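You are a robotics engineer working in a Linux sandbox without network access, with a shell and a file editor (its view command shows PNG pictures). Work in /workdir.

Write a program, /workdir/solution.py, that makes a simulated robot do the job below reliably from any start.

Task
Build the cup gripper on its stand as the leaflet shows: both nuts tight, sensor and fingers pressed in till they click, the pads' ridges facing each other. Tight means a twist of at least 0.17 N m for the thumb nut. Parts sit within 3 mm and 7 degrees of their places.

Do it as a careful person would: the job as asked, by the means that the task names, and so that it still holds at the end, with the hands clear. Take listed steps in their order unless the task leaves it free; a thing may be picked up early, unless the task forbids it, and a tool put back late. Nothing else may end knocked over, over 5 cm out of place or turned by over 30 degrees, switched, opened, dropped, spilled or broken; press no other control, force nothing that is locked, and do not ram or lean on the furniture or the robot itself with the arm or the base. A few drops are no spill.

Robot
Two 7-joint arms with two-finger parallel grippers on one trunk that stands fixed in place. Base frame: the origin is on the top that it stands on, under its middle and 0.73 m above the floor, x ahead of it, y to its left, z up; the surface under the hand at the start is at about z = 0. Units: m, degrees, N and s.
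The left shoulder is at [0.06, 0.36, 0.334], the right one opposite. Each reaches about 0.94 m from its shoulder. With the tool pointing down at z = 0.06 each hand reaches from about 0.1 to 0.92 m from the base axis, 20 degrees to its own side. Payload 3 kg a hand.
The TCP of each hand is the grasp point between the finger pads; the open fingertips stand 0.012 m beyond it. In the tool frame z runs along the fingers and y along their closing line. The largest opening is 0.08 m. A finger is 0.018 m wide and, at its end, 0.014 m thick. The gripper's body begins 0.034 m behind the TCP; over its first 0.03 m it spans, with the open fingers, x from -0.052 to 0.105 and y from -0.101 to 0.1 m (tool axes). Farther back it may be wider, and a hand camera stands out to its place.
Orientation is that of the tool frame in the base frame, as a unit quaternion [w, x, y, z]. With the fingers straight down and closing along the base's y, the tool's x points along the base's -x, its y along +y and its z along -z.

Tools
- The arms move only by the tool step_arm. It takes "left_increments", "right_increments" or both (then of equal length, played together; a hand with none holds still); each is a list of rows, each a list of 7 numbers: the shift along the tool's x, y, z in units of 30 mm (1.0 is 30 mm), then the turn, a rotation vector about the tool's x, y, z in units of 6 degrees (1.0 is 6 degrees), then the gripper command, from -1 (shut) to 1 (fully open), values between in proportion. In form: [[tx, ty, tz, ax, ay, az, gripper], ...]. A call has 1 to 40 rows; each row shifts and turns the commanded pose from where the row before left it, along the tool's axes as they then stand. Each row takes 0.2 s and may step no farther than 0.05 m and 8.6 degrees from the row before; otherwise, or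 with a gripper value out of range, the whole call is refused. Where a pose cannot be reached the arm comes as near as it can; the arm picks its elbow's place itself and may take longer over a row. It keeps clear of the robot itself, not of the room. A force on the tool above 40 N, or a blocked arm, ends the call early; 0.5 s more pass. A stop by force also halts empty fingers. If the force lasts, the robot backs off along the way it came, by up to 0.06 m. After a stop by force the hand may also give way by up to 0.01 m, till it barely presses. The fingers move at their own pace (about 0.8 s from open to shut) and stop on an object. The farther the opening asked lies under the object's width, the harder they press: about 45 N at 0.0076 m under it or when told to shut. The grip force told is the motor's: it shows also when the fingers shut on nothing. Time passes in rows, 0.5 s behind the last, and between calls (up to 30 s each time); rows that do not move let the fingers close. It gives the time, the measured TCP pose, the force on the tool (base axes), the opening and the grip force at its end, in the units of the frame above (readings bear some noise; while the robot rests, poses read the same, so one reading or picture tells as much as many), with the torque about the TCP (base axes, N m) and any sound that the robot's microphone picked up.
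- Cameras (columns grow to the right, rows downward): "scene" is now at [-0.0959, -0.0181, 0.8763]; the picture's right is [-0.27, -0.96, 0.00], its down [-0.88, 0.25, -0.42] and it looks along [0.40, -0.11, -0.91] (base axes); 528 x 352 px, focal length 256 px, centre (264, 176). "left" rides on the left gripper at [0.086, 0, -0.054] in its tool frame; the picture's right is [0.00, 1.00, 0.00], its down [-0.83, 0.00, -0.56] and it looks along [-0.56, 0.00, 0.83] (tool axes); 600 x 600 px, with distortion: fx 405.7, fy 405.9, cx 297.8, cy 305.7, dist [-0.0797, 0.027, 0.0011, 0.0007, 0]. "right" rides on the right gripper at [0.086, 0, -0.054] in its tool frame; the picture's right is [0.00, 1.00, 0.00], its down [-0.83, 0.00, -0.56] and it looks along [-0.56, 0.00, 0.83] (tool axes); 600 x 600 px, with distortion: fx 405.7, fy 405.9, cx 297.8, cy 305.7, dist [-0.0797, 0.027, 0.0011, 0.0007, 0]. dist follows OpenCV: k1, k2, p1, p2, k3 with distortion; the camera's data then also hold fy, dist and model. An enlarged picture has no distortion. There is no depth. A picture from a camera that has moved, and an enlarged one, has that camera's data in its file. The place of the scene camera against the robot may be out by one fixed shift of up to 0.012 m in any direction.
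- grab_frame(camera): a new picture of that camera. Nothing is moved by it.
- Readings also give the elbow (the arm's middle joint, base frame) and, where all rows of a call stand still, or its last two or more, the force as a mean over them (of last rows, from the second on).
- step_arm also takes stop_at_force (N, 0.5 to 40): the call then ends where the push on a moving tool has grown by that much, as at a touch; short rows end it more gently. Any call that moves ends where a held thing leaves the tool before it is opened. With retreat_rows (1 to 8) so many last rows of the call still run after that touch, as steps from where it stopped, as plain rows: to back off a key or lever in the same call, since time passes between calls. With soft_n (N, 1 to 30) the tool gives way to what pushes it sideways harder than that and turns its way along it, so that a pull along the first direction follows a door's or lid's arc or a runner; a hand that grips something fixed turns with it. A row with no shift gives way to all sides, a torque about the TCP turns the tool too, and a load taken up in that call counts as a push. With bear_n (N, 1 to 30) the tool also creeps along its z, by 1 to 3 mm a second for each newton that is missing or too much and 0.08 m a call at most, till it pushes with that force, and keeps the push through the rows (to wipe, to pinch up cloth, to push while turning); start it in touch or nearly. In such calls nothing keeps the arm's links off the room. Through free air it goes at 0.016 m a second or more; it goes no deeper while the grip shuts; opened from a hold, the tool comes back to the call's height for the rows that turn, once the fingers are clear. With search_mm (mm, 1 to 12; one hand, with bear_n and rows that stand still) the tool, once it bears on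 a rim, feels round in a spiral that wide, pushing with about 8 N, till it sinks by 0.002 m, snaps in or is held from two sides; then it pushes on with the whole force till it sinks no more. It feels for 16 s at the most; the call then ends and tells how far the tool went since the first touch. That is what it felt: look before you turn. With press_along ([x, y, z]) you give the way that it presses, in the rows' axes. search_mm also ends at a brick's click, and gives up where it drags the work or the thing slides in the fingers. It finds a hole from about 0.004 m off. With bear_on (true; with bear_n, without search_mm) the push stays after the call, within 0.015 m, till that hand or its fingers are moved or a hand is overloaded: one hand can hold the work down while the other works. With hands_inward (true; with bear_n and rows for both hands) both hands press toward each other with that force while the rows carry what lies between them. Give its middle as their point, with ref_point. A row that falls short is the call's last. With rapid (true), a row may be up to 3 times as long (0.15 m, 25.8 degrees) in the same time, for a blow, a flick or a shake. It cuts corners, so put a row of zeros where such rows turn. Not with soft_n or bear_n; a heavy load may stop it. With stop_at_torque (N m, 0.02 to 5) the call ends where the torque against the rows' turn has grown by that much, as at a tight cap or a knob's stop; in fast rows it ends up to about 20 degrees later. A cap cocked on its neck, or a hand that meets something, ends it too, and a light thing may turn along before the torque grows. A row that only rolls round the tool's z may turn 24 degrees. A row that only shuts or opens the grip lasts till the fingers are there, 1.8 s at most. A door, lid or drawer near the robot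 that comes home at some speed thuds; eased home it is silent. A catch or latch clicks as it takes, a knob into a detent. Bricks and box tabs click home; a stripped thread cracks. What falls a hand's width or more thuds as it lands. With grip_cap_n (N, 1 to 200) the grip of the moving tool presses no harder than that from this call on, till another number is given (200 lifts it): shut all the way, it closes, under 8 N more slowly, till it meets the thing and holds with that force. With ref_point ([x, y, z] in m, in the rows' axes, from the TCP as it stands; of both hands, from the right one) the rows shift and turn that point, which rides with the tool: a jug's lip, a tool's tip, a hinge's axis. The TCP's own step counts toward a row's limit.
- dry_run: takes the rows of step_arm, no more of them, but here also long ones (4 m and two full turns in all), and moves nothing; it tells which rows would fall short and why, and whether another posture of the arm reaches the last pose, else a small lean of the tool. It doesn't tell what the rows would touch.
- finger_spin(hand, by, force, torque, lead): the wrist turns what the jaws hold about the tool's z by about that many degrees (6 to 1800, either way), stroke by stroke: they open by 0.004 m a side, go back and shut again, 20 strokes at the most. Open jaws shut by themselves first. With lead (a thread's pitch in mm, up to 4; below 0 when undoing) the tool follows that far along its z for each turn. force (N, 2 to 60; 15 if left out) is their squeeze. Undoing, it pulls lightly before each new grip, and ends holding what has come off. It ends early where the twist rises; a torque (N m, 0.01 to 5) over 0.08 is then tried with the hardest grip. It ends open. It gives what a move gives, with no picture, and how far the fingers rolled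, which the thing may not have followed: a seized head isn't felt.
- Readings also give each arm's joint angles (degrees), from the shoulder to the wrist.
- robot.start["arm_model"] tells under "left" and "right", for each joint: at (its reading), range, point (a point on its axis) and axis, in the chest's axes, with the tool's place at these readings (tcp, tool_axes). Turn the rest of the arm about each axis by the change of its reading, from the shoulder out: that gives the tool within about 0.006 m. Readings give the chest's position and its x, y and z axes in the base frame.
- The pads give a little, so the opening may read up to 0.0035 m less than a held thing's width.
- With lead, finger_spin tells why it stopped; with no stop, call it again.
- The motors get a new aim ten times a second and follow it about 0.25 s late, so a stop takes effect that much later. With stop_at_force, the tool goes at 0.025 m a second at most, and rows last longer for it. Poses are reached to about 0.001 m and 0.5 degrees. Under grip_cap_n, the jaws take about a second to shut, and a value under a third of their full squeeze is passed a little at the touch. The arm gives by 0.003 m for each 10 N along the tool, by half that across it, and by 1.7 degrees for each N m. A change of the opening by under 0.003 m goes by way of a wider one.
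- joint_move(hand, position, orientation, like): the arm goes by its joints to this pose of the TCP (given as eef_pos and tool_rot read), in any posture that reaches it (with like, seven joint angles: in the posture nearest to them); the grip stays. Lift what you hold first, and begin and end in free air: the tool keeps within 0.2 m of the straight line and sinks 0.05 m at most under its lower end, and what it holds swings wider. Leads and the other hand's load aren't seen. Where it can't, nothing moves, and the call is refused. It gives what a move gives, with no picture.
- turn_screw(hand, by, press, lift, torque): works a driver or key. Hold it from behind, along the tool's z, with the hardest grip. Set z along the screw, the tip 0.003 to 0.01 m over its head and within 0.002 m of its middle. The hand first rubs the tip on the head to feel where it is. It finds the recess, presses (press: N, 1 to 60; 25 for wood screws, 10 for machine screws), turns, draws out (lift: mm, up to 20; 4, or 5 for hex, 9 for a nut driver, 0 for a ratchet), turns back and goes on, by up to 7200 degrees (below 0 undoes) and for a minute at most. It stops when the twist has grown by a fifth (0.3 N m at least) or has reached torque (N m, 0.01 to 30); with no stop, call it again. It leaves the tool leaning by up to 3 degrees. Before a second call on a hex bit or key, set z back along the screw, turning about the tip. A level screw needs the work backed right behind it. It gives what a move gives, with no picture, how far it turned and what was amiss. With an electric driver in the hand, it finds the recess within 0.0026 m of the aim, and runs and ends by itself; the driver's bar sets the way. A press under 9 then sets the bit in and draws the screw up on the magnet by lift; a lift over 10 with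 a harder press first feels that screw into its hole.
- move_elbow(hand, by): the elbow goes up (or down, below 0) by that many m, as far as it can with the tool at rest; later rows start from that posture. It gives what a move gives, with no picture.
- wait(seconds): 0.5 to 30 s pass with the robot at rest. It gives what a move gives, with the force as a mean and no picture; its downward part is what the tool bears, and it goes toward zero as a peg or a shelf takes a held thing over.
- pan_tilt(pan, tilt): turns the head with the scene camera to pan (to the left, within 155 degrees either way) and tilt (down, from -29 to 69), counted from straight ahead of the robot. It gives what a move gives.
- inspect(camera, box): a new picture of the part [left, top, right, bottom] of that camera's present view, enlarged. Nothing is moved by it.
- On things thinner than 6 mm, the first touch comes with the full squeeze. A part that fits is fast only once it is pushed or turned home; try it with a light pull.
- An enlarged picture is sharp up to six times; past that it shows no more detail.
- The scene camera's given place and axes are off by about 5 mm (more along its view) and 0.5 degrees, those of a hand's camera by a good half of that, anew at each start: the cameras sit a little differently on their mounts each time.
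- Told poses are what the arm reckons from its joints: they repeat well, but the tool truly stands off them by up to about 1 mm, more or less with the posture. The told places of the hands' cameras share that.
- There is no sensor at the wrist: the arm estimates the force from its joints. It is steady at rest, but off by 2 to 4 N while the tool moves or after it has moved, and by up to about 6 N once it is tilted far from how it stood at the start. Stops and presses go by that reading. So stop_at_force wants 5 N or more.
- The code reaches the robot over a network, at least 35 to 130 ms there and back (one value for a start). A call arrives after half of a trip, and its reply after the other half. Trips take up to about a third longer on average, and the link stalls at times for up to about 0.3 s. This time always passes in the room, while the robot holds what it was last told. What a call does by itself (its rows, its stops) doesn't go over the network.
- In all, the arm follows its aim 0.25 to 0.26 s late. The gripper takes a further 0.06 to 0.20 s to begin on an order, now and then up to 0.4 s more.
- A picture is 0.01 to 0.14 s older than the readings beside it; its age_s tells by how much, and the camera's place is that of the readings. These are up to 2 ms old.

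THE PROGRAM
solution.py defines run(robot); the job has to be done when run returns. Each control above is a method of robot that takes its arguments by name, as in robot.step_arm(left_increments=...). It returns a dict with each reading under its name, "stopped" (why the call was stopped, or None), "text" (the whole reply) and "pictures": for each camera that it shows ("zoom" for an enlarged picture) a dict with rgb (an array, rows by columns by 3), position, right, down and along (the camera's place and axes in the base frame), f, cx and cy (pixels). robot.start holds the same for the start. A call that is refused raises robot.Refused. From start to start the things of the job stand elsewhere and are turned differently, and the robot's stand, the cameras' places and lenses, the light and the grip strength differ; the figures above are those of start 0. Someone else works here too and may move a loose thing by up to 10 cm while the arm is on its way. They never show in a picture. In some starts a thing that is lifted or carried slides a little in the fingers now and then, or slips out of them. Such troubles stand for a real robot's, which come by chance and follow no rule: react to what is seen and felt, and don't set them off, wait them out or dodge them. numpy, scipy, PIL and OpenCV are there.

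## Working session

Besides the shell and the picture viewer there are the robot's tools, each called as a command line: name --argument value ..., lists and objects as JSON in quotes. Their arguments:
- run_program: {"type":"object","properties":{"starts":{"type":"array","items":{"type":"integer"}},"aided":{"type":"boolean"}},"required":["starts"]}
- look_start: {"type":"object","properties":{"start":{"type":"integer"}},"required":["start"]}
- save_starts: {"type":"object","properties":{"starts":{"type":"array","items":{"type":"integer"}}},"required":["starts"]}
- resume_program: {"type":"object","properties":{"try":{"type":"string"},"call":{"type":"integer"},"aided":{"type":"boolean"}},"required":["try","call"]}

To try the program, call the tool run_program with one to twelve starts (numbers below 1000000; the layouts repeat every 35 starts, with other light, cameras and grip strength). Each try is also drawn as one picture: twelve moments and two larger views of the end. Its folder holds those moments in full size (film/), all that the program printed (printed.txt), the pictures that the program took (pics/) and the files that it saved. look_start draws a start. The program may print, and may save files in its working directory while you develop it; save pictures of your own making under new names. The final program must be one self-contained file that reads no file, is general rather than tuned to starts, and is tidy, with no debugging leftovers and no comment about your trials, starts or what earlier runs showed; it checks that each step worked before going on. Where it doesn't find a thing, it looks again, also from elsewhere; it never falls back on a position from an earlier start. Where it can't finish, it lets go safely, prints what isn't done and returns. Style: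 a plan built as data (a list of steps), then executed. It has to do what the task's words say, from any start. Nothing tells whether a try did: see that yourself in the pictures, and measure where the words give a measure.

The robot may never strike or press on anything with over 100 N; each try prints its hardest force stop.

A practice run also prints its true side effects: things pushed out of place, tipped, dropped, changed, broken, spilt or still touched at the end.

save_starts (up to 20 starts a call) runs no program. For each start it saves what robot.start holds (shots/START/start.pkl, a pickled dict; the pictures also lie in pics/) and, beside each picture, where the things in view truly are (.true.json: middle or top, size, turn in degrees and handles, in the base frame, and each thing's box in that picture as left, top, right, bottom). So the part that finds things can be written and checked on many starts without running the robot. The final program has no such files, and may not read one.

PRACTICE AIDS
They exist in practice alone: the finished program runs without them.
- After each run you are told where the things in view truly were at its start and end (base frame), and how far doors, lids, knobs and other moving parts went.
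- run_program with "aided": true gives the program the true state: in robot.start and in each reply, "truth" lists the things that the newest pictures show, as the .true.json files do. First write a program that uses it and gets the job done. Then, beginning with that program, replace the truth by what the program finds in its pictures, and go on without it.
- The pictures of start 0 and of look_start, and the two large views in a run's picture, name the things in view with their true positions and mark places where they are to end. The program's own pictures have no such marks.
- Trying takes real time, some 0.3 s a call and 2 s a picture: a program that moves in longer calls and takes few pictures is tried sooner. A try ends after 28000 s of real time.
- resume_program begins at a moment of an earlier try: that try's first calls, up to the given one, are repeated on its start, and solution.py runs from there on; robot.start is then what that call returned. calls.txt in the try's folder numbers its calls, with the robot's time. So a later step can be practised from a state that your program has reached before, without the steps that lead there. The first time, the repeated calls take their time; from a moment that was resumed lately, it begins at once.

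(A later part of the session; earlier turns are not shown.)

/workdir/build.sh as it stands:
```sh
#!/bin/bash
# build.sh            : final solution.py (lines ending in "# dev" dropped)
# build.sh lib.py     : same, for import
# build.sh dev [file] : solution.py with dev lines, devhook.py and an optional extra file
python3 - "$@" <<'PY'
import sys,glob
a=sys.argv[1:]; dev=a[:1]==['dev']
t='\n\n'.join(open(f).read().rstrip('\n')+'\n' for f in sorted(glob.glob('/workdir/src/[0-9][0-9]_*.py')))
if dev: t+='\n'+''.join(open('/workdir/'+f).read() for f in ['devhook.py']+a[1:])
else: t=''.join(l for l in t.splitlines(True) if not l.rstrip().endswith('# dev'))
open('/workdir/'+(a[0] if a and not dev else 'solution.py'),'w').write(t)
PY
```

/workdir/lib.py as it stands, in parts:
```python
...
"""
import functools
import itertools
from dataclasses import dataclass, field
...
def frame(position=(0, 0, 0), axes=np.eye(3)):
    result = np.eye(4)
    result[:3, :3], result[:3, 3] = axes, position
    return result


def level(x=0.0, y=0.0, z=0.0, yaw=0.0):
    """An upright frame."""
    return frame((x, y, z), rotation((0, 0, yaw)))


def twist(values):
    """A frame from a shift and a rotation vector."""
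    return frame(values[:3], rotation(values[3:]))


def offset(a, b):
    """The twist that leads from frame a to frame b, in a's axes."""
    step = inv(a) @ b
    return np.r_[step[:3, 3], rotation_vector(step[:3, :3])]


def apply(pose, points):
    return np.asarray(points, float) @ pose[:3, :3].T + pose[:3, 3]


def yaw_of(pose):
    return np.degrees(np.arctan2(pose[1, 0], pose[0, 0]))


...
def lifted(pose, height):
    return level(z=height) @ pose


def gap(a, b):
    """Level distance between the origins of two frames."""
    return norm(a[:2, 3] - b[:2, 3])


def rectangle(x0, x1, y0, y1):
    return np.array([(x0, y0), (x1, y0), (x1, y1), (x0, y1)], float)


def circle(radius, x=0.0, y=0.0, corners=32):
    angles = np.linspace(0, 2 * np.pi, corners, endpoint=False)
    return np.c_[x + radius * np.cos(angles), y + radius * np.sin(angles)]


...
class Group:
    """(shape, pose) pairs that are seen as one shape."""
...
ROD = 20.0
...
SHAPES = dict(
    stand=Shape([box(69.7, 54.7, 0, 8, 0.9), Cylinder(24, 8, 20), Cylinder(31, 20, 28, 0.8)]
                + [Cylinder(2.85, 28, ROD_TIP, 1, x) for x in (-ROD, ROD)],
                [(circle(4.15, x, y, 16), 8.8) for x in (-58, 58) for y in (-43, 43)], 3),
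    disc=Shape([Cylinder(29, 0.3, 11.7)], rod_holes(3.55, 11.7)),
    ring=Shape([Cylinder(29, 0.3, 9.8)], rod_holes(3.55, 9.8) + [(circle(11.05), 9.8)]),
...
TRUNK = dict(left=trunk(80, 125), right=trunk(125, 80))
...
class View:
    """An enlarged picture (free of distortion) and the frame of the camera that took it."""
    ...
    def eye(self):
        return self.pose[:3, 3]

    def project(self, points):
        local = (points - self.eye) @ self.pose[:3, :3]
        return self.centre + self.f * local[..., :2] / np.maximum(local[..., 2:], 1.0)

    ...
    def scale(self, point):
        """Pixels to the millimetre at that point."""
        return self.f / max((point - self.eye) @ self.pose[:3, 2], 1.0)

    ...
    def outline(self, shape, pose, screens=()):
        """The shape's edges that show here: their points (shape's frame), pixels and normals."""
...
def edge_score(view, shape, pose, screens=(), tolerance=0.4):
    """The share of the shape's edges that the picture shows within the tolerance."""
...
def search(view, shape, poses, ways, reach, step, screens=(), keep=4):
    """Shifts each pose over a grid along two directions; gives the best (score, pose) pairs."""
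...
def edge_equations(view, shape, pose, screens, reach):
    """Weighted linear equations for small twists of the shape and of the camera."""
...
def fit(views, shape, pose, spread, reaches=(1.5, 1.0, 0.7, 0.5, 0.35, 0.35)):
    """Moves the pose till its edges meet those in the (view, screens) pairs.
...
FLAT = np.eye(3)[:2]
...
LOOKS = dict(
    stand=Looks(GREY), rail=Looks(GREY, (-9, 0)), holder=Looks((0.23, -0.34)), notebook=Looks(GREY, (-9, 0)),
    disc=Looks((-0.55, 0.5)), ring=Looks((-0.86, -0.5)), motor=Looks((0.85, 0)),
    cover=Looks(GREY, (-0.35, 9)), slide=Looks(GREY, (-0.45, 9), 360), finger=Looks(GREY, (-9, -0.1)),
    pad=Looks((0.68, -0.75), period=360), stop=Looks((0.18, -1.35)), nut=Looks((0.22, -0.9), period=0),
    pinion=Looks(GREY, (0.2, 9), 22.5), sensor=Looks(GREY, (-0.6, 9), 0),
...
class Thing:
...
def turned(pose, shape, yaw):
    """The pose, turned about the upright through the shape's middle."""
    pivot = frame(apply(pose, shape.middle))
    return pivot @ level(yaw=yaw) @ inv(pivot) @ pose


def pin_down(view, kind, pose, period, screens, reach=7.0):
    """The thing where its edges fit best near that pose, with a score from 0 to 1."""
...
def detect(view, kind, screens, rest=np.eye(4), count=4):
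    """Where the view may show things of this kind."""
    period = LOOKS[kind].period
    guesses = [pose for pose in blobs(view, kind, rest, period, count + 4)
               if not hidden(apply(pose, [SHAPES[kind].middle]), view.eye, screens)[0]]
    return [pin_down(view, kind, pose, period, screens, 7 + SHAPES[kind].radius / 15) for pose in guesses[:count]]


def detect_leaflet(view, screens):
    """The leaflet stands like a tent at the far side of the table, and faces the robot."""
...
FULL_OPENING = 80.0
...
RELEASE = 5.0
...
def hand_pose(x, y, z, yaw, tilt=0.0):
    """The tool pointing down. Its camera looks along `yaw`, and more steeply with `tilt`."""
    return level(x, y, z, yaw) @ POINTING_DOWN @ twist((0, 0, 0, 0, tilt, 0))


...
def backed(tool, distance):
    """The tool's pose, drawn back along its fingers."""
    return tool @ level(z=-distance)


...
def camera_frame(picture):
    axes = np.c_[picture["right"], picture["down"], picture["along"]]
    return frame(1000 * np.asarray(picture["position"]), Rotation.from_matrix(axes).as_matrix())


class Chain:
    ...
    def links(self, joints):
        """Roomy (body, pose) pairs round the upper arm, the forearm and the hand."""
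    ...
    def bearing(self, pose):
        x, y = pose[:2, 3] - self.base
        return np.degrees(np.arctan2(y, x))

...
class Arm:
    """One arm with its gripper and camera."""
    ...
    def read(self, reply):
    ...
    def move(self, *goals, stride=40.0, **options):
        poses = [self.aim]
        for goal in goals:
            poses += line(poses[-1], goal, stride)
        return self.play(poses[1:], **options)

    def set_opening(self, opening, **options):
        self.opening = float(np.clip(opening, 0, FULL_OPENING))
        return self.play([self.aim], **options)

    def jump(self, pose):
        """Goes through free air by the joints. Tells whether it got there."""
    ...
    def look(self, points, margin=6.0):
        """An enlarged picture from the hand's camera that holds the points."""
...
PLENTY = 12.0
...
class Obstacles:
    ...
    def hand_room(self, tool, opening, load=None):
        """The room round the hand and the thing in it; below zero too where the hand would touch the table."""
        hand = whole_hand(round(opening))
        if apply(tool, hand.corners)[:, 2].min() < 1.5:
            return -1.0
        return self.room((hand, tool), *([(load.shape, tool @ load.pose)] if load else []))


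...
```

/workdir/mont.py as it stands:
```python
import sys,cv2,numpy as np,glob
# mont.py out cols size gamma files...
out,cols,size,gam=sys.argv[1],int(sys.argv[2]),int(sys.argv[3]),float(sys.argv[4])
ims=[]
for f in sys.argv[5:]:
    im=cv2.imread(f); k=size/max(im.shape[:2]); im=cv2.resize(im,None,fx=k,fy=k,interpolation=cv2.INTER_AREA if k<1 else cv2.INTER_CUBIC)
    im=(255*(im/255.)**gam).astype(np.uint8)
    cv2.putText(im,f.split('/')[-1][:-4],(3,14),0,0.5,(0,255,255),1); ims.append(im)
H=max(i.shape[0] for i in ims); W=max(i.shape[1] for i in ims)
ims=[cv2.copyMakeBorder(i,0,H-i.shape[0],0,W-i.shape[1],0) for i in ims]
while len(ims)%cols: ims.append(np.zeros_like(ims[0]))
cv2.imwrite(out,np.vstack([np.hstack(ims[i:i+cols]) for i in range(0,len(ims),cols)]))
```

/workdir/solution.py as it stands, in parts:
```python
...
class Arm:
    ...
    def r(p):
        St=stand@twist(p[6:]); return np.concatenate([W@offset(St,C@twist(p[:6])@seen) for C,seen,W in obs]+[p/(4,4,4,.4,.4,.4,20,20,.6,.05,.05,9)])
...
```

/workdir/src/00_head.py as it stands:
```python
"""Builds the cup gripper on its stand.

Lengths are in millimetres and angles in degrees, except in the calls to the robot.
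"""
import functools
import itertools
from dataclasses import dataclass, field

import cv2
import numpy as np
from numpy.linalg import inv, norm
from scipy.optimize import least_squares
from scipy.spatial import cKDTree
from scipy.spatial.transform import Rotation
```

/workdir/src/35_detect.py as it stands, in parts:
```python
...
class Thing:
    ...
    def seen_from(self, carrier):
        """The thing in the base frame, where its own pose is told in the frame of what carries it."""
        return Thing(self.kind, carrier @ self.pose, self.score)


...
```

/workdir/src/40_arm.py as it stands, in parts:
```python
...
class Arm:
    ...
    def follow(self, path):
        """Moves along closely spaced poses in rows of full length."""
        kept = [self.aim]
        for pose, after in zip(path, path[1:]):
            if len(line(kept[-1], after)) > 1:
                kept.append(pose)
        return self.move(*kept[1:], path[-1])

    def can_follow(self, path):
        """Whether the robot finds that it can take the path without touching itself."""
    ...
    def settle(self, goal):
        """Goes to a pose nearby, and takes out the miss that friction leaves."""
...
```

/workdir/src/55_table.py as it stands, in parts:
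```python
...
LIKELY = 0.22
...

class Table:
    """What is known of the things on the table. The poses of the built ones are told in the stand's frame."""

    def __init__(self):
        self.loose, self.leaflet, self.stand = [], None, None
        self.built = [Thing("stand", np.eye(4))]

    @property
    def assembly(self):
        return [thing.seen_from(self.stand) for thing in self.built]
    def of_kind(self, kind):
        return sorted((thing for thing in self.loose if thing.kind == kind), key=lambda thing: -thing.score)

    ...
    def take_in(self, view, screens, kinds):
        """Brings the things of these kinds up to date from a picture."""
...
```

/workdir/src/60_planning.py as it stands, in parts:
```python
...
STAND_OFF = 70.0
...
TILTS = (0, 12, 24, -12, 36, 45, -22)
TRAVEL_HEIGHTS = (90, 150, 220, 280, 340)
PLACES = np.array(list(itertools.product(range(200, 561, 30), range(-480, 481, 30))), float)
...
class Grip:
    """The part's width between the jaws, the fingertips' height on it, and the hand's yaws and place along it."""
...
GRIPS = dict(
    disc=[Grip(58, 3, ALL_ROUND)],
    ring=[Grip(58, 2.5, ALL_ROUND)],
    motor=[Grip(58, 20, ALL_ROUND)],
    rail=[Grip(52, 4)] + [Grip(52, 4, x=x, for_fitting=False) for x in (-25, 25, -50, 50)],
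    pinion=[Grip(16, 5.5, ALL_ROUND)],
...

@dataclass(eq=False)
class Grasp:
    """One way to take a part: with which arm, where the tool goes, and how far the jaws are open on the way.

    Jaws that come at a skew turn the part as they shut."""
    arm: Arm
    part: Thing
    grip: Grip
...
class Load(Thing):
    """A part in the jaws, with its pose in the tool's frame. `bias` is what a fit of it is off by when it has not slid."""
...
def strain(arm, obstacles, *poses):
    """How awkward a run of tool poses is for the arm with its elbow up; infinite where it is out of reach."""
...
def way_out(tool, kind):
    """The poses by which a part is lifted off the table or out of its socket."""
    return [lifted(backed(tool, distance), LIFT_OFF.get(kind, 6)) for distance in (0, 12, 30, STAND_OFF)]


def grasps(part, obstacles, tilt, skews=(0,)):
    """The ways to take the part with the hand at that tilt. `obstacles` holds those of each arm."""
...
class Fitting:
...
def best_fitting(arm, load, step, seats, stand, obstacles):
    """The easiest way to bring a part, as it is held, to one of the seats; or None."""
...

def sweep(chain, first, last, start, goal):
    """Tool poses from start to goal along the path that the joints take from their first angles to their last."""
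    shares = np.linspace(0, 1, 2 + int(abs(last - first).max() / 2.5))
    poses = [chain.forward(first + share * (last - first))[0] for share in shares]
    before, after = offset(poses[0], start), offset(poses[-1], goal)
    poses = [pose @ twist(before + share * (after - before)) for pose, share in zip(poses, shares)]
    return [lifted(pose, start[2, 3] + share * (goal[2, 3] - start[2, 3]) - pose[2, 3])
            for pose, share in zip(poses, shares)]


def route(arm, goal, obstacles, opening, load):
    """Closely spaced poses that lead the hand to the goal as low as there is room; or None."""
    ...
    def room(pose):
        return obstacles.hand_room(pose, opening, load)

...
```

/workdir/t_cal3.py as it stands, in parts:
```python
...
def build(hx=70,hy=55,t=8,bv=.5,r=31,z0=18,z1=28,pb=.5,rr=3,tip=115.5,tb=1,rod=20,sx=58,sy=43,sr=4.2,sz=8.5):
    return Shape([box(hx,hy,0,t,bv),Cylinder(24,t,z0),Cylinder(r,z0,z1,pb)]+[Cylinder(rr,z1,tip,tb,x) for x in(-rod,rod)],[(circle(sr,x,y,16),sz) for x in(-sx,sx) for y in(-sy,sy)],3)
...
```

```bash
cd /workdir && cat > src/70_survey.py <<'E'
# ----------------------------------------------------- getting about, looking

WHOLE = (0, 0, 600, 600)
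QUARTERS = [(x, y, x + 340, y + 340) for y in (0, 200) for x in (0, 260)]
HALVES = [(0, 90, 350, 440), (250, 90, 600, 440)]
LOOKOUTS = [((310, 110, 400, 0, 34), QUARTERS), ((400, 120, 380, 0, 12), HALVES),
            ((430, 420, 380, 0, 12), HALVES), ((350, 430, 400, 0, 34), QUARTERS)]
MORE_LOOKOUTS = [((300, 100, 300, -90, 20), QUARTERS), ((480, 180, 320, -70, 20), QUARTERS),
                 ((520, 380, 320, 0, 20), QUARTERS), ((360, 440, 300, 60, 20), QUARTERS)]
CALIBRATION = [(-170, 0, 20), (-85, 15, -20), (0, 30, -50), (0, 0, -10), (85, 0, 10)]


class Setback(Exception):
    """Something did not go as planned."""


class Surveyor:
    """Moves the hands about, one at a time, and keeps the knowledge of the table up to date."""

    def __init__(self, robot):
        self.robot, self.table = robot, Table()
        self.arms = [Arm(robot, name) for name in ("left", "right")]
        self.active, self.wanted = None, set(GRIPS)

    def travel(self, arm, goal, opening=None):
        if self.active not in (None, arm):
            self.park()
        path = route(arm, goal, self.table.obstacles(arm), max(arm.width, opening or 0), arm.load)
        if path is None or not arm.can_follow(path):
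            raise Setback(f"the {arm.name} hand has no way there")
        self.active, arm.opening = arm, opening or arm.opening
        if not arm.follow(path):
            raise Setback(f"the {arm.name} hand was stopped on its way")

    def park(self):
        if self.active:
            self.travel(self.active, self.active.parking)
            self.active = None

    def look_round(self, arm, corners=WHOLE):
        view, screens = arm.picture(corners), self.table.screens(arm)
        self.table.take_in(view, screens, self.wanted | {"holder", "notebook"})
        show("round", view, self.table.loose + [self.table.leaflet], arm.screens())  # dev
        return view

    def sweep(self, arm, lookouts):
        """Looks over the arm's side of the table. Gives the pictures, each with what hid things in it."""
        views = []
        for (x, y, z, yaw, tilt), tiles in lookouts:
            with contextlib.suppress(Setback):
                self.travel(arm, hand_pose(x, y * arm.side, z, yaw * arm.side, tilt), FULL_OPENING)
                views += [(self.look_round(arm, tile), arm.screens()) for tile in tiles]
        return views

    def overlook(self):
        """Finds the leaflet, the stand and the notebook roughly, with the head's camera."""
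        table = self.table
        screens = [(TRUNK["left"], np.eye(4))] + [link for arm in self.arms for link in arm.chain.links(arm.joints)]
        for pan in (0, -20, 20):
            self.robot.pan_tilt(pan=pan, tilt=65)
            self.robot.wait(seconds=0.5)
            picture = self.robot.grab_frame(camera="scene")["pictures"]["scene"]
            whole = View(picture, camera_frame(picture))
            table.leaflet, stands = detect_leaflet(whole, screens), []
            for middle in np.array([(350, 0, 0), (560, 400, 0), (560, -400, 0)]):
                half = 250 * whole.scale(middle) * whole.size / whole.size[0]
                pixel = np.clip(whole.project(middle), half, whole.size - half)
                corners = [int(round(corner)) for corner in (*(pixel - half), *(pixel + half))]
                picture = self.robot.inspect(camera="scene", box=corners)["pictures"]["zoom"]
                view = View(picture, camera_frame(picture))
                stands += detect(view, "stand", screens + [table.leaflet.solid])
                table.take_in(view, screens + [table.leaflet.solid], {"notebook"})
            stands = [stand for stand in stands if stand.score > 0.3]
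            if stands and table.leaflet.score > 0.35:
                table.stand = upright(max(stands, key=lambda stand: stand.score).pose)
                return
        raise Setback("the stand and the leaflet are not to be seen")

    def sight_stand(self, arm, reach):
        """The stand's pose as the hand's camera shows it, and the weights of its six freedoms."""
        shape, screens = SHAPES["stand"], arm.screens()
        view = arm.look(apply(self.table.stand, shape.corners), reach)
        poses = [self.table.stand @ level(yaw=yaw) for yaw in np.arange(-4, 4.1, 1.0)]
        guesses = [fit([(view, screens)], shape, pose, (9, 9, 6, 1, 1, 3), (4, 3, 2, 1.5, 1, 0.7, 0.5, 0.35, 0.35))
                   for _, pose in search(view, shape, poses, FLAT, reach, 1.5, screens, 3)]
        pose = max(guesses, key=lambda guess: edge_score(view, shape, guess, screens), default=None)
        if pose is None or edge_score(view, shape, pose, screens) < 0.35:
            raise Setback("the stand does not show in the hand's camera")
        show("stand", view, [Thing("stand", pose)], screens)  # dev
        rows = 0.3 * edge_equations(view, shape, pose, screens, 0.35)[0]
        doubt = inv(rows.T @ rows) + np.diag([0.25, 0.25, 0.25, 0.07, 0.07, 0.07]) ** 2
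        return pose, np.linalg.cholesky(inv(doubt)).T

    def calibrate(self, arm):
        """Finds where the camera sits on the hand, from pictures of the stand taken from all round."""
        table, sightings = self.table, []
        for turn, tilt, back in CALIBRATION:
            spot = level(*table.stand[:2, 3], 0, arm.chain.bearing(table.stand) + turn)
            with contextlib.suppress(Setback):
                self.travel(arm, spot @ hand_pose(-back, 0, 190, 0, tilt), FULL_OPENING)
                pose, weights = self.sight_stand(arm, 16 if sightings else 36)
                camera, table.stand = arm.pose @ arm.mount, upright(pose)
                sightings.append((camera, inv(camera) @ pose, weights))
        if len(sightings) < 3:
            raise Setback(f"the {arm.name} camera could not be calibrated")

        def misses(values):
            stand, change = table.stand @ twist(values[6:]), twist(values[:6])
            return np.concatenate([weights @ offset(stand, camera @ change @ seen) for camera, seen, weights in sightings]
                                  + [values / (4, 4, 4, 0.4, 0.4, 0.4, 20, 20, 0.6, 0.05, 0.05, 9)])

        values = least_squares(misses, np.zeros(12), loss="soft_l1", f_scale=2).x
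        trace("cal", arm.name, len(sightings), values, round(np.sum(misses(values) ** 2), 1))  # dev
        arm.mount, table.stand = arm.mount @ twist(values[:6]), upright(table.stand @ twist(values[6:]))

    def survey(self):
        """Clears the head's view, calibrates both hand cameras, and finds what is on the table."""
        table = self.table
        for arm in self.arms:
            arm.move(lifted(arm.aim, max(0, arm.parking[2, 3] - arm.aim[2, 3])))
        for arm in self.arms * 2:
            if gap(arm.pose, arm.parking) > 20:
                arm.jump(arm.parking)
        if any(gap(arm.pose, arm.parking) > 20 for arm in self.arms):
            raise Setback("the arms could not be moved aside")
        self.overlook()
        views, from_head = [], table.stand
        for arm in self.arms:
            self.calibrate(arm)
            if not views:
                shift = frame(table.stand[:3, 3] - from_head[:3, 3])
                table.leaflet, table.loose = table.leaflet.seen_from(shift), [t.seen_from(shift) for t in table.loose]
            views += self.sweep(arm, LOOKOUTS)
        before = table.leaflet.pose  # dev
        table.leaflet.pose = fit(views, *table.leaflet.solid, (10, 1, 10, 0, 2, 0), (12, 8, 5, 3, 2, 2))
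        trace("leaflet", table.leaflet.pose[:2, 3], offset(before, table.leaflet.pose))  # dev
        trace("found", listing(table.loose))  # dev
E
cat > src/75_builder.py <<'E'
# ---------------------------------------------------------------- building

ATTEMPTS = 10
NUDGES = [(0, 0), (0.9, 0), (-0.9, 0), (0, 0.9), (0, -0.9)]


class Builder(Surveyor):
    """Takes parts from the table and fits them."""

    def __init__(self, robot):
        super().__init__(robot)
        self.failures = []

    # ---- choosing

    def options(self, parts, tilt, skews=(0,), more=()):
        found = [grasp for part in parts
                 for grasp in grasps(part, {arm: self.table.obstacles(arm, part, more) for arm in self.arms}, tilt, skews)]
        return [grasp for grasp in found
                if not any(arm is grasp.arm and near(tool, grasp.tool, 15, 10) for arm, tool in self.failures)]

    def detour(self, grasp):
        """What it costs to get the hand there."""
        way = offset(grasp.arm.aim, backed(grasp.tool, STAND_OFF))
        return 20 * (grasp.arm is not self.active) + 15 * (norm(way[:3]) > 15 or norm(way[3:]) > 10) + norm(way[3:]) / 30

    def direct_grasp(self, parts, step, seats, tilts=TILTS):
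        """The best grasp with which one of the parts can go straight to a seat; or None."""
        obstacles = {arm: self.table.obstacles(arm, parts[0] if len(parts) == 1 else None) for arm in self.arms}
        for tilt in tilts:
            rated = [(grasp.cost + fitting.cost + self.detour(grasp), grasp) for grasp in self.options(parts, tilt)
                     for fitting in [best_fitting(grasp.arm, grasp.load, step, seats, self.table.stand, obstacles[grasp.arm])]
                     if fitting]
            if rated:
                return min(rated, key=lambda pair: pair[0])[1]
        return None

    def any_grasp(self, parts):
        for skews, tilt in itertools.product(SKEWS, TILTS):
            found = self.options(parts, tilt, skews)
            if found:
                return min(found, key=lambda grasp: grasp.cost + self.detour(grasp))
        return None

    def candidates(self, kind, count):
        """The likeliest things of that kind. Looks for them again where none is known."""
        for lookouts, arm in itertools.product((LOOKOUTS, MORE_LOOKOUTS), self.arms):
            if not self.table.of_kind(kind):
                self.sweep(arm, lookouts)
        if not self.table.of_kind(kind):
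            raise Setback(f"no {kind} is to be seen")
        return self.table.of_kind(kind)[:count]

    # ---- picking

    def pick(self, choose):
        """Takes a part with the grasp that `choose` gives, which is asked again after each look. Gives the arm."""
        grasp = choose()
        for _ in range(5):
            if grasp is None:
                break
            arm, stand_off = grasp.arm, backed(grasp.tool, STAND_OFF)
            trace("grasp", arm.name, listing([grasp.part]), describe(grasp.tool), grasp.skew, grasp.opening, round(grasp.cost))  # dev
            try:
                self.travel(arm, stand_off, grasp.opening)
                self.look_round(arm)
                grasp = choose()
                if grasp and grasp.arm is arm and near(backed(grasp.tool, STAND_OFF), stand_off, 12, 10):
                    self.take(grasp)
                    return arm
            except Setback:
                self.failures.append((arm, backed(stand_off, -STAND_OFF)))
                raise
        raise Setback("no way to take the part was found")

    def take(self, grasp):
        arm, part, table = grasp.arm, grasp.part, self.table
        period, in_hand = LOOKS[part.kind].period, inv(part.pose) @ grasp.tool
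        spread = (4, 4, 1, 0, 0, 6 if period else 0) if part.pose[2, 2] > 0.9 else (4, 4, 4, 4, 4, 0)
        others = [thing.solid for thing in table.loose if thing is not part and gap(thing.pose, part.pose) < 150]
        first = arm.look(part.corners, 12), table.screens(arm) + others
        seen = pin_down(first[0], part.kind, part.pose, period, first[1], 4, (-4, -2, 0, 2, 4) if period else (0,))
        show("first", first[0], [seen], first[1])  # dev
        if seen.score < LIKELY:
            table.loose.remove(part)
            raise Setback(f"the {part.kind} is not where it seemed")
        part.pose, arm.opening = fit([first], part.shape, seen.pose, spread), grasp.opening
        tool = part.pose @ in_hand
        if not (arm.move(backed(tool, 50)) and arm.move(backed(tool, 6), stop_at_force=12)
                and arm.move(tool, stride=2, stop_at_force=10)):
            raise Setback(f"the fingers met something on the way to the {part.kind}")
        second = arm.look(part.corners), table.screens(arm) + others
        pose = fit([first, second], part.shape, part.pose, spread)
        show("second", second[0], [Thing(part.kind, pose)], second[1])  # dev
        if edge_score(second[0], part.shape, pose, second[1]) < 0.25:
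            raise Setback(f"the {part.kind} is not between the fingers")
        arm.set_opening(0)
        table.loose.remove(part)
        view, screens = arm.look(part.corners, 8), table.screens(arm) + others
        yaws = np.arange(-4 - max(-grasp.skew, 0), 4.1 + max(grasp.skew, 0), 2) if period else (0,)
        guesses = search(view, part.shape, [turned(pose, part.shape, yaw) for yaw in yaws], FLAT, 2 + abs(grasp.skew) / 5, 0.5, screens)
        held = fit([(view, screens)], part.shape, guesses[0][1] if guesses else pose, np.minimum(spread, (2, 2, 0.1, 9, 9, 3)))
        show("held", view, [Thing(part.kind, held)], screens)  # dev
        arm.load = Load(part.kind, inv(arm.pose) @ held, edge_score(view, part.shape, held, screens), grasp.grip)
        arm.load.bias = inv(arm.load.pose) @ self.sight_load(arm, view, others)[0]
        trace("  took", round(seen.score, 2), "12", offset(part.pose, pose)[[0, 1, 2, 5]], "shut", offset(pose, held)[[0, 1, 5]], "w", round(arm.width, 1),  # dev
              "held", offset(inv(in_hand), arm.load.pose), "bias", offset(np.eye(4), arm.load.bias), round(arm.load.score, 2))  # dev
        if not self.still_holds(arm):
            raise Setback(f"the fingers missed the {part.kind}")
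        path = way_out(arm.aim, part.kind)
        if not (arm.move(path[0], stride=5) and arm.move(path[-1], stride=20)):
            raise Setback(f"the {part.kind} did not come up")

    @staticmethod
    def still_holds(arm):
        return arm.width > arm.load.grip.width - 5

    @staticmethod
    def sight_load(arm, view, screens=()):
        """The pose in the tool's frame at which the picture shows the load, and how well."""
        load, screens = arm.load, arm.screens()[:1] + list(screens)
        shape = Group([(load.shape, load.pose @ load.bias)])
        pose = fit([(view, screens)], shape, arm.pose, (1, 0.4, 1, 0.7, 2, 0.7), (1, 0.7, 0.5, 0.35, 0.35))
        if edge_score(view, shape, pose, screens) < 0.85 * load.score:
            poses = [arm.pose @ twist((0, 0, 0, 0, pitch, 0)) for pitch in np.arange(-30, 30.1, 2.5)]
            guesses = [fit([(view, screens)], shape, guess, (3, 0.4, 3, 0.7, 5, 0.7))
                       for _, guess in search(view, shape, poses, arm.pose[:3, ::2].T[:2], 9, 0.75, screens)]
            pose = max([pose] + guesses, key=lambda guess: edge_score(view, shape, guess, screens))
        return inv(arm.pose) @ pose @ load.pose @ load.bias, edge_score(view, shape, pose, screens)

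    def check_load(self, arm, view=None):
        """Looks whether the part is still in the jaws, and where it has slid to."""
        load = arm.load
        if not self.still_holds(arm):
            raise Setback(f"the {load.kind} slipped out")
        view = view or arm.look(load.seen_from(arm.pose).corners, 10)
        seen, score = self.sight_load(arm, view)
        trace("  load", offset(np.eye(4), seen @ inv(load.bias) @ inv(load.pose)), round(score, 2))  # dev
        if score > 0.5 * load.score:
            load.pose = seen @ inv(load.bias)
        show("load", view, [load.seen_from(arm.pose)], arm.screens()[:1])  # dev

    # ---- putting down

    def free_place(self, arm, step=None, seats=()):
        """A pose on the table at which the arm can leave its load: if a step is given, one from which it can be fitted."""
        load, table = arm.load, self.table
        obstacles = table.obstacles(arm)
        space = cKDTree(obstacles.points[:, :2]).query(PLACES)[0] - load.shape.radius
        costs = norm(PLACES - arm.aim[:2, 3], axis=1) - 5 * np.minimum(space, 70)
        rest = resting(load.shape, arm.aim @ load.pose)
        for i in np.argsort(costs):
            if space[i] < 15 - load.shape.radius / 3 or norm(PLACES[i] - table.stand[:2, 3]) < 200:
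                continue
            for yaw in sorted(range(-150, 181, 30), key=abs):
                part = Thing(load.kind, level(*PLACES[i], 0, yaw) @ rest, 1.0)
                tool = part.pose @ inv(load.pose)
                if (strain(arm, obstacles, tool, backed(tool, STAND_OFF + 10)) < 30
                        and obstacles.room(part.solid) >= PLENTY
                        and all(obstacles.hand_room(backed(tool, way), load.grip.width + 14) > 5 for way in (0, 35, 70))
                        and (step is None or self.direct_grasp([part], step, seats, (0,)))):
                    return part
        return None

    def put_down(self, arm, step=None, seats=()):
        """Leaves the load at a free place on the table."""
        self.check_load(arm)
        for _ in range(3):
            part = self.free_place(arm, step, seats) or self.free_place(arm)
            if part is None:
                break
            trace("  put", listing([part]))  # dev
            self.travel(arm, way_out(part.pose @ inv(arm.load.pose), None)[-1])
            self.look_round(arm)
            self.check_load(arm)
            tool = part.pose @ inv(arm.load.pose)
            if self.table.obstacles(arm).hand_room(tool, arm.load.grip.width + 10, arm.load) > 1:
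                if arm.move(*way_out(tool, None)[:0:-1], stride=20) and arm.move(lifted(tool, 6), stop_at_force=12):
                    arm.move(lifted(tool, -0.5), stride=1, stop_at_force=6)
                if abs(arm.pose[2, 3] - tool[2, 3]) < 3:
                    self.let_go(arm, 10)
                    self.table.loose.append(part)
                    return
        raise Setback(f"no place was found for the {arm.load.kind}")

    @staticmethod
    def let_go(arm, slack=RELEASE):
        arm.set_opening(arm.load.grip.width + slack)
        arm.load = None
        arm.move(backed(arm.aim, 15), stride=4)
        arm.move(backed(arm.aim, 50), stride=20)

    # ---- fitting

    def aim_at(self, arm, step, seat):
        """Brings the load over the seat. Gives the seat's pose as the camera shows it from there."""
        table = self.table
        above = lifted(table.stand @ seat, step.entry + 30) @ inv(arm.load.pose)
        asides = [frame(way * table.stand[:3, 1]) @ above for way in (-55, 55, 0)]
        self.travel(arm, min(asides, key=lambda pose: strain(arm, table.obstacles(arm), pose) + 99 * (pose is asides[2])))
        self.check_load(arm)
        whole = Group([thing.solid for thing in table.built])
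        views = [(arm.look(apply(table.stand, whole.corners)), arm.screens())]
        table.stand = fit(views, whole, table.stand, (2, 2, 1, 0.1, 0.1, 0.5))
        show("aside", views[0][0], table.assembly, views[0][1])  # dev
        hover = lifted(table.stand @ seat, step.entry + 5) @ inv(arm.load.pose)
        if not (arm.move(lifted(hover, 25), lifted(hover, 10)) and arm.move(hover, stride=4, stop_at_force=12)):
            raise Setback(f"the {step.kind} met something above its seat")
        corners = np.vstack([apply(table.stand @ seat, arm.load.shape.corners), arm.load.seen_from(arm.pose).corners])
        view = arm.look(corners, 12)
        self.check_load(arm, view)
        views.append((view, arm.screens()))
        table.stand = fit(views, whole, table.stand, (1, 1, 1, 0.1, 0.1, 0.5), (0.7, 0.5, 0.35, 0.35))
        base = min((thing for thing in table.built if thing.kind == step.onto), key=lambda thing: gap(thing.pose, seat))
        others = [thing.seen_from(table.stand).solid for thing in table.built if thing is not base]
        pose = fit([(view, screens + others) for view, screens in views], base.shape, table.stand @ base.pose,
                   (0.7, 0.7, 0, 0, 0, 0.7), (0.7, 0.5, 0.35, 0.35))
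        trace("  aim stand", describe(table.stand, 2), "base", offset(table.stand @ base.pose, pose)[[0, 1, 5]])  # dev
        show("hover", view, [Thing(base.kind, pose)], views[1][1] + others)  # dev
        return pose @ inv(base.seat) @ seat

    def lower(self, arm, step, seat, drop):
        """Lowers the load into the seat, till it is `drop` above it. Tells whether it got there."""
        tool = seat @ inv(arm.load.pose)
        if not arm.settle(lifted(tool, step.entry + 2)):
            return False
        aim = lifted(arm.aim, -step.entry - 2)
        if arm.move(lifted(aim, max(step.entry - 5, drop + 0.3)), stride=1.5, stop_at_force=14):
            trace("  entered", offset(tool, arm.pose), arm.force)  # dev
            if step.entry - 5 > drop:
                arm.move(lifted(aim, drop + 0.3), stride=4 if step.entry > 25 else 1.5, stop_at_force=14)
        trace("  lowered", offset(tool, arm.pose), arm.force, sound(arm))  # dev
        return arm.pose[2, 3] - tool[2, 3] < drop + step.snap + 1.8

    def fit_load(self, arm, step, seats):
        """Fits the load and lets go of it. Gives its seat, or None where it cannot be fitted as it is held."""
        for nudge in NUDGES:
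            fitting = best_fitting(arm, arm.load, step, seats, self.table.stand, self.table.obstacles(arm))
            if fitting is None:
                return None
            trace("  fitting", describe(fitting.seat), fitting.drop, round(fitting.cost))  # dev
            seat = frame((*self.table.stand[:2, :2] @ nudge, 0)) @ self.aim_at(arm, step, fitting.seat)
            if self.lower(arm, step, seat, fitting.drop):
                checkpoint(self, "lowered", locals())  # dev
                if step.fasten:
                    step.fasten(self, arm, step, seat)
                self.let_go(arm)
                return fitting.seat
            arm.move(lifted(seat, step.entry + 15) @ inv(arm.load.pose), stride=5)
        return None

    def verify(self, arm, step, seat):
        """Looks whether the part sits in its seat, and if so counts it as built."""
        table, shape = self.table, SHAPES[step.kind]
        whole = Group([thing.solid for thing in table.built])
        view = arm.look(apply(table.stand @ seat, shape.corners), 35)
        stand = fit([(view, arm.screens() + [(shape, table.stand @ seat)])], whole, table.stand, (0.7, 0.7, 0.4, 0.1, 0.1, 0.3))
        screens = arm.screens() + [thing.seen_from(stand).solid for thing in table.built]
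        pose = fit([(view, screens)], shape, stand @ seat, (1, 1, 1, 0.5, 0.5, 2 if LOOKS[step.kind].period > 90 else 0))
        miss, score = offset(stand @ seat, pose), edge_score(view, shape, pose, screens)
        trace("  seat", miss, round(score, 2), "stand", offset(table.stand, stand))  # dev
        show("seat", view, [Thing(step.kind, pose)], screens)  # dev
        if score < 0.25 or norm(miss[:3]) > 2.5:
            raise Setback(f"the {step.kind} does not show in its seat")
        table.built.append(Built(step.kind, seat @ level(miss[0], miss[1], 0, miss[5]), seat=seat))

    def open_seats(self, step):
        return [seat for seat in step.seats
                if not any(thing.kind == step.kind and gap(thing.seat, seat) < 5 for thing in self.table.built)]

    def recover(self):
        """Brings the working hand into free air, after a setback."""
        arm = self.active
        if arm and arm.load and not self.still_holds(arm):
            arm.load = None
        if arm and arm.aim[2, 3] < 200:
            arm.move(backed(arm.aim, 40), stride=10, stop_at_force=20)

    def add_part(self, step):
        """Fetches one part of the step and fits it, or else leaves it where it is easier to take."""
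        seats = self.open_seats(step)

        def choose():
            parts = self.candidates(step.kind, len(seats))
            return self.direct_grasp(parts, step, seats) or self.any_grasp(parts)

        arm = self.active if self.active and self.active.load else self.pick(choose)
        seat = self.fit_load(arm, step, seats)
        if seat is None:
            self.put_down(arm, step, seats)
        else:
            self.verify(arm, step, seat)

    def carry_out(self, step):
        for _ in range(ATTEMPTS):
            if not self.open_seats(step):
                self.wanted.discard(step.kind)
                return
            checkpoint(self, step.kind)  # dev
            try:
                self.add_part(step)
            except Setback as setback:
                print(f"{step.name}: {setback}")
                fail_fast(setback)  # dev
                self.recover()
        raise Setback("it did not work after many attempts")
E
cat > src/80_plan.py <<'E'
# -------------------------------------------------------------------- plan

@dataclass(frozen=True)
class Step:
    """One picture of the leaflet.

    seats:  where its parts go, in the stand's frame (x along the rods)
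    onto:   the part that guides them in
    entry:  how far above its seat a part meets that guide
    drop:   how far it may slide down by itself, where the hand cannot follow
    snap:   the last bit of the way, which takes `fasten`
    lean:   how far from upright the hand may be
    rolls:  the turns of the hand that must be within reach"""
    name: str
    kind: str
    seats: list
    onto: str
    entry: float
    drop: float = 2
    snap: float = 0
    fasten: object = None
    lean: float = 26
    rolls: tuple = ()


def pair(x, z):
    return [level(-x, 0, z), level(x, 0, z, 180)]


PLAN = [
    Step("adapter disc", "disc", [level(z=28)], "stand", entry=87, drop=50, lean=14),
    Step("light ring", "ring", [level(z=40)], "stand", entry=75, drop=38, lean=14),
    Step("motor block", "motor", [level(z=50)], "stand", entry=65, drop=12),
    Step("rail housing", "rail", [level(z=80)], "stand", entry=35),
    Step("pinion", "pinion", [level(z=88)], "motor", entry=10, drop=7),
    Step("toothed slides", "slide", pair(50, 88), "rail", entry=11),
    Step("end stops", "stop", pair(72.5, 88), "rail", entry=11),
    Step("cover plate", "cover", [level(z=99)], "stand", entry=16),
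    Step("thumb nuts", "nut", pair(ROD, 109), "stand", entry=6, snap=6, lean=3),
    Step("cup sensor", "sensor", [level(z=100.5)], "cover", entry=8.5, lean=50),
    Step("fingers", "finger", pair(50, 94), "slide", entry=16),
    Step("cup pads", "pad", pair(50, 135), "finger", entry=31),
]


def run(robot):
    builder = Builder(robot)
    builder.survey()
    for step in PLAN:
        builder.carry_out(step)
    builder.park()
E
python3 - <<'E'
p='/workdir/src/00_head.py'; s=open(p).read()
s=s.replace("import functools\n","import contextlib\nimport functools\n"); open(p,'w').write(s)
p='/workdir/src/10_geometry.py'; s=open(p).read()
s=s.replace('''def rectangle(''','''def near(a, b, distance, angle):
    way = offset(a, b)
    return norm(way[:3]) < distance and norm(way[3:]) < angle


def upright(pose):
    """The pose, set level on the table."""
    return level(*pose[:2, 3], 0, yaw_of(pose))


def rectangle(''',1); open(p,'w').write(s)
p='/workdir/src/55_table.py'; s=open(p).read()
s=s.replace('''class Table:''','''@dataclass(eq=False)
class Built(Thing):
    """A part on the stand: where it was seen and where it belongs, both in the stand's frame."""
    seat: np.ndarray = field(default_factory=level)


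class Table:''').replace('[Thing("stand", np.eye(4))]','[Built("stand", level())]').replace(" The poses of the built ones are told in the stand's frame.","")
open(p,'w').write(s)
p='/workdir/src/60_planning.py'; s=open(p).read()
s=s.replace("TRAVEL_HEIGHTS =","SKEWS = ((0,), (-15, 15), (-30, 30))\nTRAVEL_HEIGHTS =")
s=s.replace('''def sweep(chain''','''def resting(shape, pose):
    """The pose on the table, over the origin, that lies nearest to this one."""
    up = pose[2, :3]
    face = np.sign(up) * (abs(up) == abs(up).max())
    turn = Rotation.align_vectors([(0, 0, 1)], [pose[:3, :3] @ face])[0].as_matrix() @ pose[:3, :3]
    corners = shape.corners @ turn.T
    return frame((*-(turn @ shape.middle)[:2], -corners[:, 2].min()), turn)


def sweep(chain''')
open(p,'w').write(s)
E
cat > devhook.py <<'E'

# ---- dev hooks
import pickle,os,sys,time,traceback
np.set_printoptions(precision=2,suppress=True,linewidth=220)
DEV=dict(n=0,calls=0,fast=False,resume=None,t=0,after=None,keep=False)
LOG=open('log.txt','w')
def trace(*a): print('%4d'%DEV['t'],*a,file=LOG,flush=True)
def listing(T): return ' '.join('%s(%d,%d,%d|%.2f)'%(t.kind,*t.pose[:2,3],yaw_of(t.pose),t.score) for t in T)
def describe(P,n=0):
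    if P[2,2]<0: return '[%d %d %d yaw %d tilt %d]'%(*P[:3,3],np.degrees(np.arctan2(-P[0,1],P[1,1])),np.degrees(np.arcsin(P[2,0])))
    return str(np.round([*P[:3,3],yaw_of(P)],n))
def sound(arm): return [l for l in arm.text.split('\n') if 'sound' in l.lower() or 'hear' in l.lower()]
def show(tag,view,things,screens=()):
    im=(255*(view.rgb[:,:,::-1]/255.)**.7).astype('u1').copy()
    for k,t in enumerate(things):
        px=view.outline(t.shape,t.pose,list(screens)+[o.solid for o in things if o is not t and len(things)<20 and tag=='aside'])[1]
        for u,v in px: cv2.circle(im,(int(round(u*16)),int(round(v*16))),12,(255,0,255),-1,cv2.LINE_AA,4)
        if tag=='round' and len(px): cv2.putText(im,'%s %.2f'%(t.kind,t.score),tuple(int(c) for c in px.mean(0)),0,.45,(0,255,255),1,cv2.LINE_AA)
    DEV['n']+=1; name='o%03d_%s_%s'%(DEV['n'],tag,things[0].kind if tag not in('round','aside') else '')
    cv2.imwrite(name+'.jpg',im); trace('   #',name)
    if tag!='round' or DEV['keep']: pickle.dump((dict(jpg=cv2.imencode('.png' if DEV['keep'] else '.jpg',view.rgb,[1,95])[1],f=view.f,cx=view.centre[0]+.5,cy=view.centre[1]+.5),view.pose,[(t.kind,t.pose) for t in things],[(next((k for k in SHAPES if SHAPES[k] is b),None) or ('trunk' if b in TRUNK.values() else float(2*b.solids[0].outline[:,1].max())),p) for b,p in screens]),open(name+'.pkl','wb'))
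class Counted:
    def __init__(s,robot): s.r=robot; s.start=robot.start; s.Refused=robot.Refused
    def __getattr__(s,name):
        def f(**k):
            DEV['calls']+=1; r=getattr(s.r,name)(**k); DEV['t']=r.get('time',DEV['t']); return r
        return f
def flat(x):
    if isinstance(x,Thing): return ('T',type(x).__name__,{k:flat(v) for k,v in vars(x).items()})
    if isinstance(x,Grip): return ('G',vars(x))
    return [flat(y) for y in x] if isinstance(x,list) else x
def unflat(x):
    if isinstance(x,tuple) and x[0]=='T': return globals()[x[1]](**{k:unflat(v) for k,v in x[2].items()})
    if isinstance(x,tuple) and x[0]=='G': return Grip(**x[1])
    return [unflat(y) for y in x] if isinstance(x,list) else x
def checkpoint(b,tag,loc=None):
    for a in b.arms: a.call('wait',seconds=.5) if a is b.active and tag=='lowered' else None
    trace('== checkpoint',tag,'call',DEV['calls'])
    pickle.dump(dict(table={k:flat(v) for k,v in vars(b.table).items()},arms=[{k:flat(v) for k,v in vars(a).items() if k not in('robot','chain','reply')} for a in b.arms],
      active=b.active and b.active.name,wanted=b.wanted,model=DEV['start'],seat=loc and loc.get('seat'),fseat=loc and loc['fitting'].seat),open('state%d.pkl'%DEV['calls'],'wb'))
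    if DEV.get('until')==tag or DEV.get('until')==(tag,loc and loc['step'].kind): raise SystemExit
def fail_fast(e):
    trace('SETBACK',e)
    if DEV['fast']: raise SystemExit
def restore(robot):
    run_,call=DEV['resume']; S=pickle.load(open('/workdir/runs/%s/state%d.pkl'%(run_,call),'rb')); now=robot.start
    robot.start=DEV['start']=S['model']; b=Builder(robot); DEV['calls']=call
    vars(b.table).update({k:unflat(v) for k,v in S['table'].items()})
    for a,d in zip(b.arms,S['arms']): vars(a).update({k:unflat(v) for k,v in d.items()})
    b.active=next((a for a in b.arms if a.name==S['active']),None); b.wanted=S['wanted']; b.S=S
    return b
real_run=run
def run(robot):
    robot=Counted(robot); DEV['start']={k:v for k,v in robot.start.items() if k!='truth'}
    try:
        if not DEV['resume']: return real_run(robot)
        b=restore(robot)
        if DEV['after']: DEV['after'](b)
        for step in PLAN: b.carry_out(step)
        b.park()
    except SystemExit: pass
    finally: trace('end',DEV['calls'])
E
echo "DEV.update(fast=True,keep=True,until=('lowered','nut'))" > x.py; ./build.sh lib.py; python3 -c "import lib"; ./build.sh dev x.py; python3 -m pyflakes solution.py 2>/dev/null | head
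```

```text
(no output)
```

run_program --starts '[0]'

```text
start 0: the program ran to its end; ended at 156 s after 107 calls; force stops 0; side effects: none; picture: runs/015_start0/film.png
truly, at the start (base frame, m): adapter disc middle [0.175, 0.194, 0.006], turned 123.0 degrees; light ring middle [0.119, -0.137, 0.005], turned -163.0 degrees; motor block middle [0.263, 0.143, 0.024], turned -89.0 degrees; rail housing middle [0.371, 0.05, 0.009], turned -68.0 degrees; cover plate middle [0.368, 0.192, 0.005], turned -87.0 degrees; toothed slide middle [0.348, -0.486, 0.011], turned 99.0 degrees; end stop middle [0.454, 0.116, 0.011], turned -168.0 degrees; toothed slide middle [0.254, -0.212, 0.011], turned -82.0 degrees; end stop middle [0.495, 0.157, 0.011], turned -41.0 degrees; cup pad middle [0.317, -0.329, 0.017], turned 147.0 degrees; thumb nut middle [0.451, -0.126, 0.008], turned 8.0 degrees; gripper finger middle [0.426, -0.29, 0.048], turned -80.0 degrees; thumb nut middle [0.488, -0.027, 0.008], turned -160.0 degrees; gripper finger middle [0.448, -0.412, 0.048], turned -80.0 degrees; leaflet middle [0.662, -0.052, 0.133], turned -95.0 degrees; parts holder middle [0.437, -0.351, 0.012], turned -80.0 degrees
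truly, at the end (base frame, m): adapter disc middle [0.175, 0.194, 0.006], turned 123.0 degrees; light ring middle [0.119, -0.137, 0.005], turned -163.0 degrees; motor block middle [0.263, 0.143, 0.024], turned -89.0 degrees; rail housing middle [0.371, 0.05, 0.009], turned -68.0 degrees; toothed slide middle [0.348, -0.486, 0.011], turned 99.0 degrees; end stop middle [0.454, 0.116, 0.011], turned -168.0 degrees; toothed slide middle [0.254, -0.212, 0.011], turned -82.0 degrees; end stop middle [0.495, 0.157, 0.011], turned -41.0 degrees; cup pad middle [0.317, -0.329, 0.017], turned 147.0 degrees; thumb nut middle [0.451, -0.126, 0.008], turned 8.0 degrees; gripper finger middle [0.426, -0.29, 0.048], turned -80.0 degrees; thumb nut middle [0.488, -0.027, 0.008], turned -160.0 degrees
adapter disc: the right hand has no way there
```

```bash
cd /workdir
grep -v '  #' runs/015_start0/log.txt | cut -c1-420
```

```text
   9    dry every row is in reach
  27    dry every row is in reach
  32    dry every row is in reach
  37    dry every row is in reach
  40    dry every row is in reach
  45 cal left 5 [ 2.12 -1.74 -0.01 -0.03  0.25  0.13  3.09  2.86  0.03  0.01 -0.03  0.09] 60.1
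  45    dry every row is in reach
  50    dry every row is in reach
  55    dry every row is in reach
  61    dry every row is in reach
  66    dry every row is in reach
  74    dry every row is in reach
  91    dry every row is in reach
 104    dry every row is in reach
 110    dry every row is in reach
 113    dry every row is in reach
 118 cal right 5 [ 0.73 -2.45  1.95 -0.18 -0.14 -0.02 -0.3   0.15  0.1  -0.06  0.02 -0.05] 12.3
 118    dry every row is in reach
 124    dry every row is in reach
 130    dry every row is in reach
 137    dry every row is in reach
 142 leaflet [664.51 -51.9 ] [ 3.65 -0.29  0.56 -0.   -0.16  0.  ]
 142 found slide(259,-245,97|0.74) pad(315,-327,-31|0.77) holder(438,-351,99|0.50) rail(373,50,112|0.62) motor(264,141,89|0.81) slide(343,-452,-81|0.73) finger(427,-289,101|0.53) cover(371,191,93|0.71) pad(70,-477,-19|0.78) finger(448,-412,99|0.48) nut(452,-127,0|0.58) ring(121,-136,16|0.71) notebook(658,321,102|0.40) sensor(239,-468,0|0.75) disc(176,193,122|0.66) stop(498,157,-38|0.71) stop(456,116,12|0.60) nut(490,
 142 == checkpoint disc call 103
 142 grasp right disc(176,193,122|0.66) [176 193 14 yaw 92 tilt 0] 0 63.0 39
 142    dry every row is in reach
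 156 grasp right disc(175,194,122|0.81) [175 194 16 yaw 2 tilt 12] 0 72.0 17
 156 SETBACK the right hand has no way there
 156 end 107
```

```bash
cd /workdir && R=runs/015_start0; python3 mont.py v/a.png 4 450 1.0 $R/o00[1-9]_stand*.jpg $(ls $R/o*round*.jpg | sed -n '4,9p;$p')
```

```text
(no output)
```

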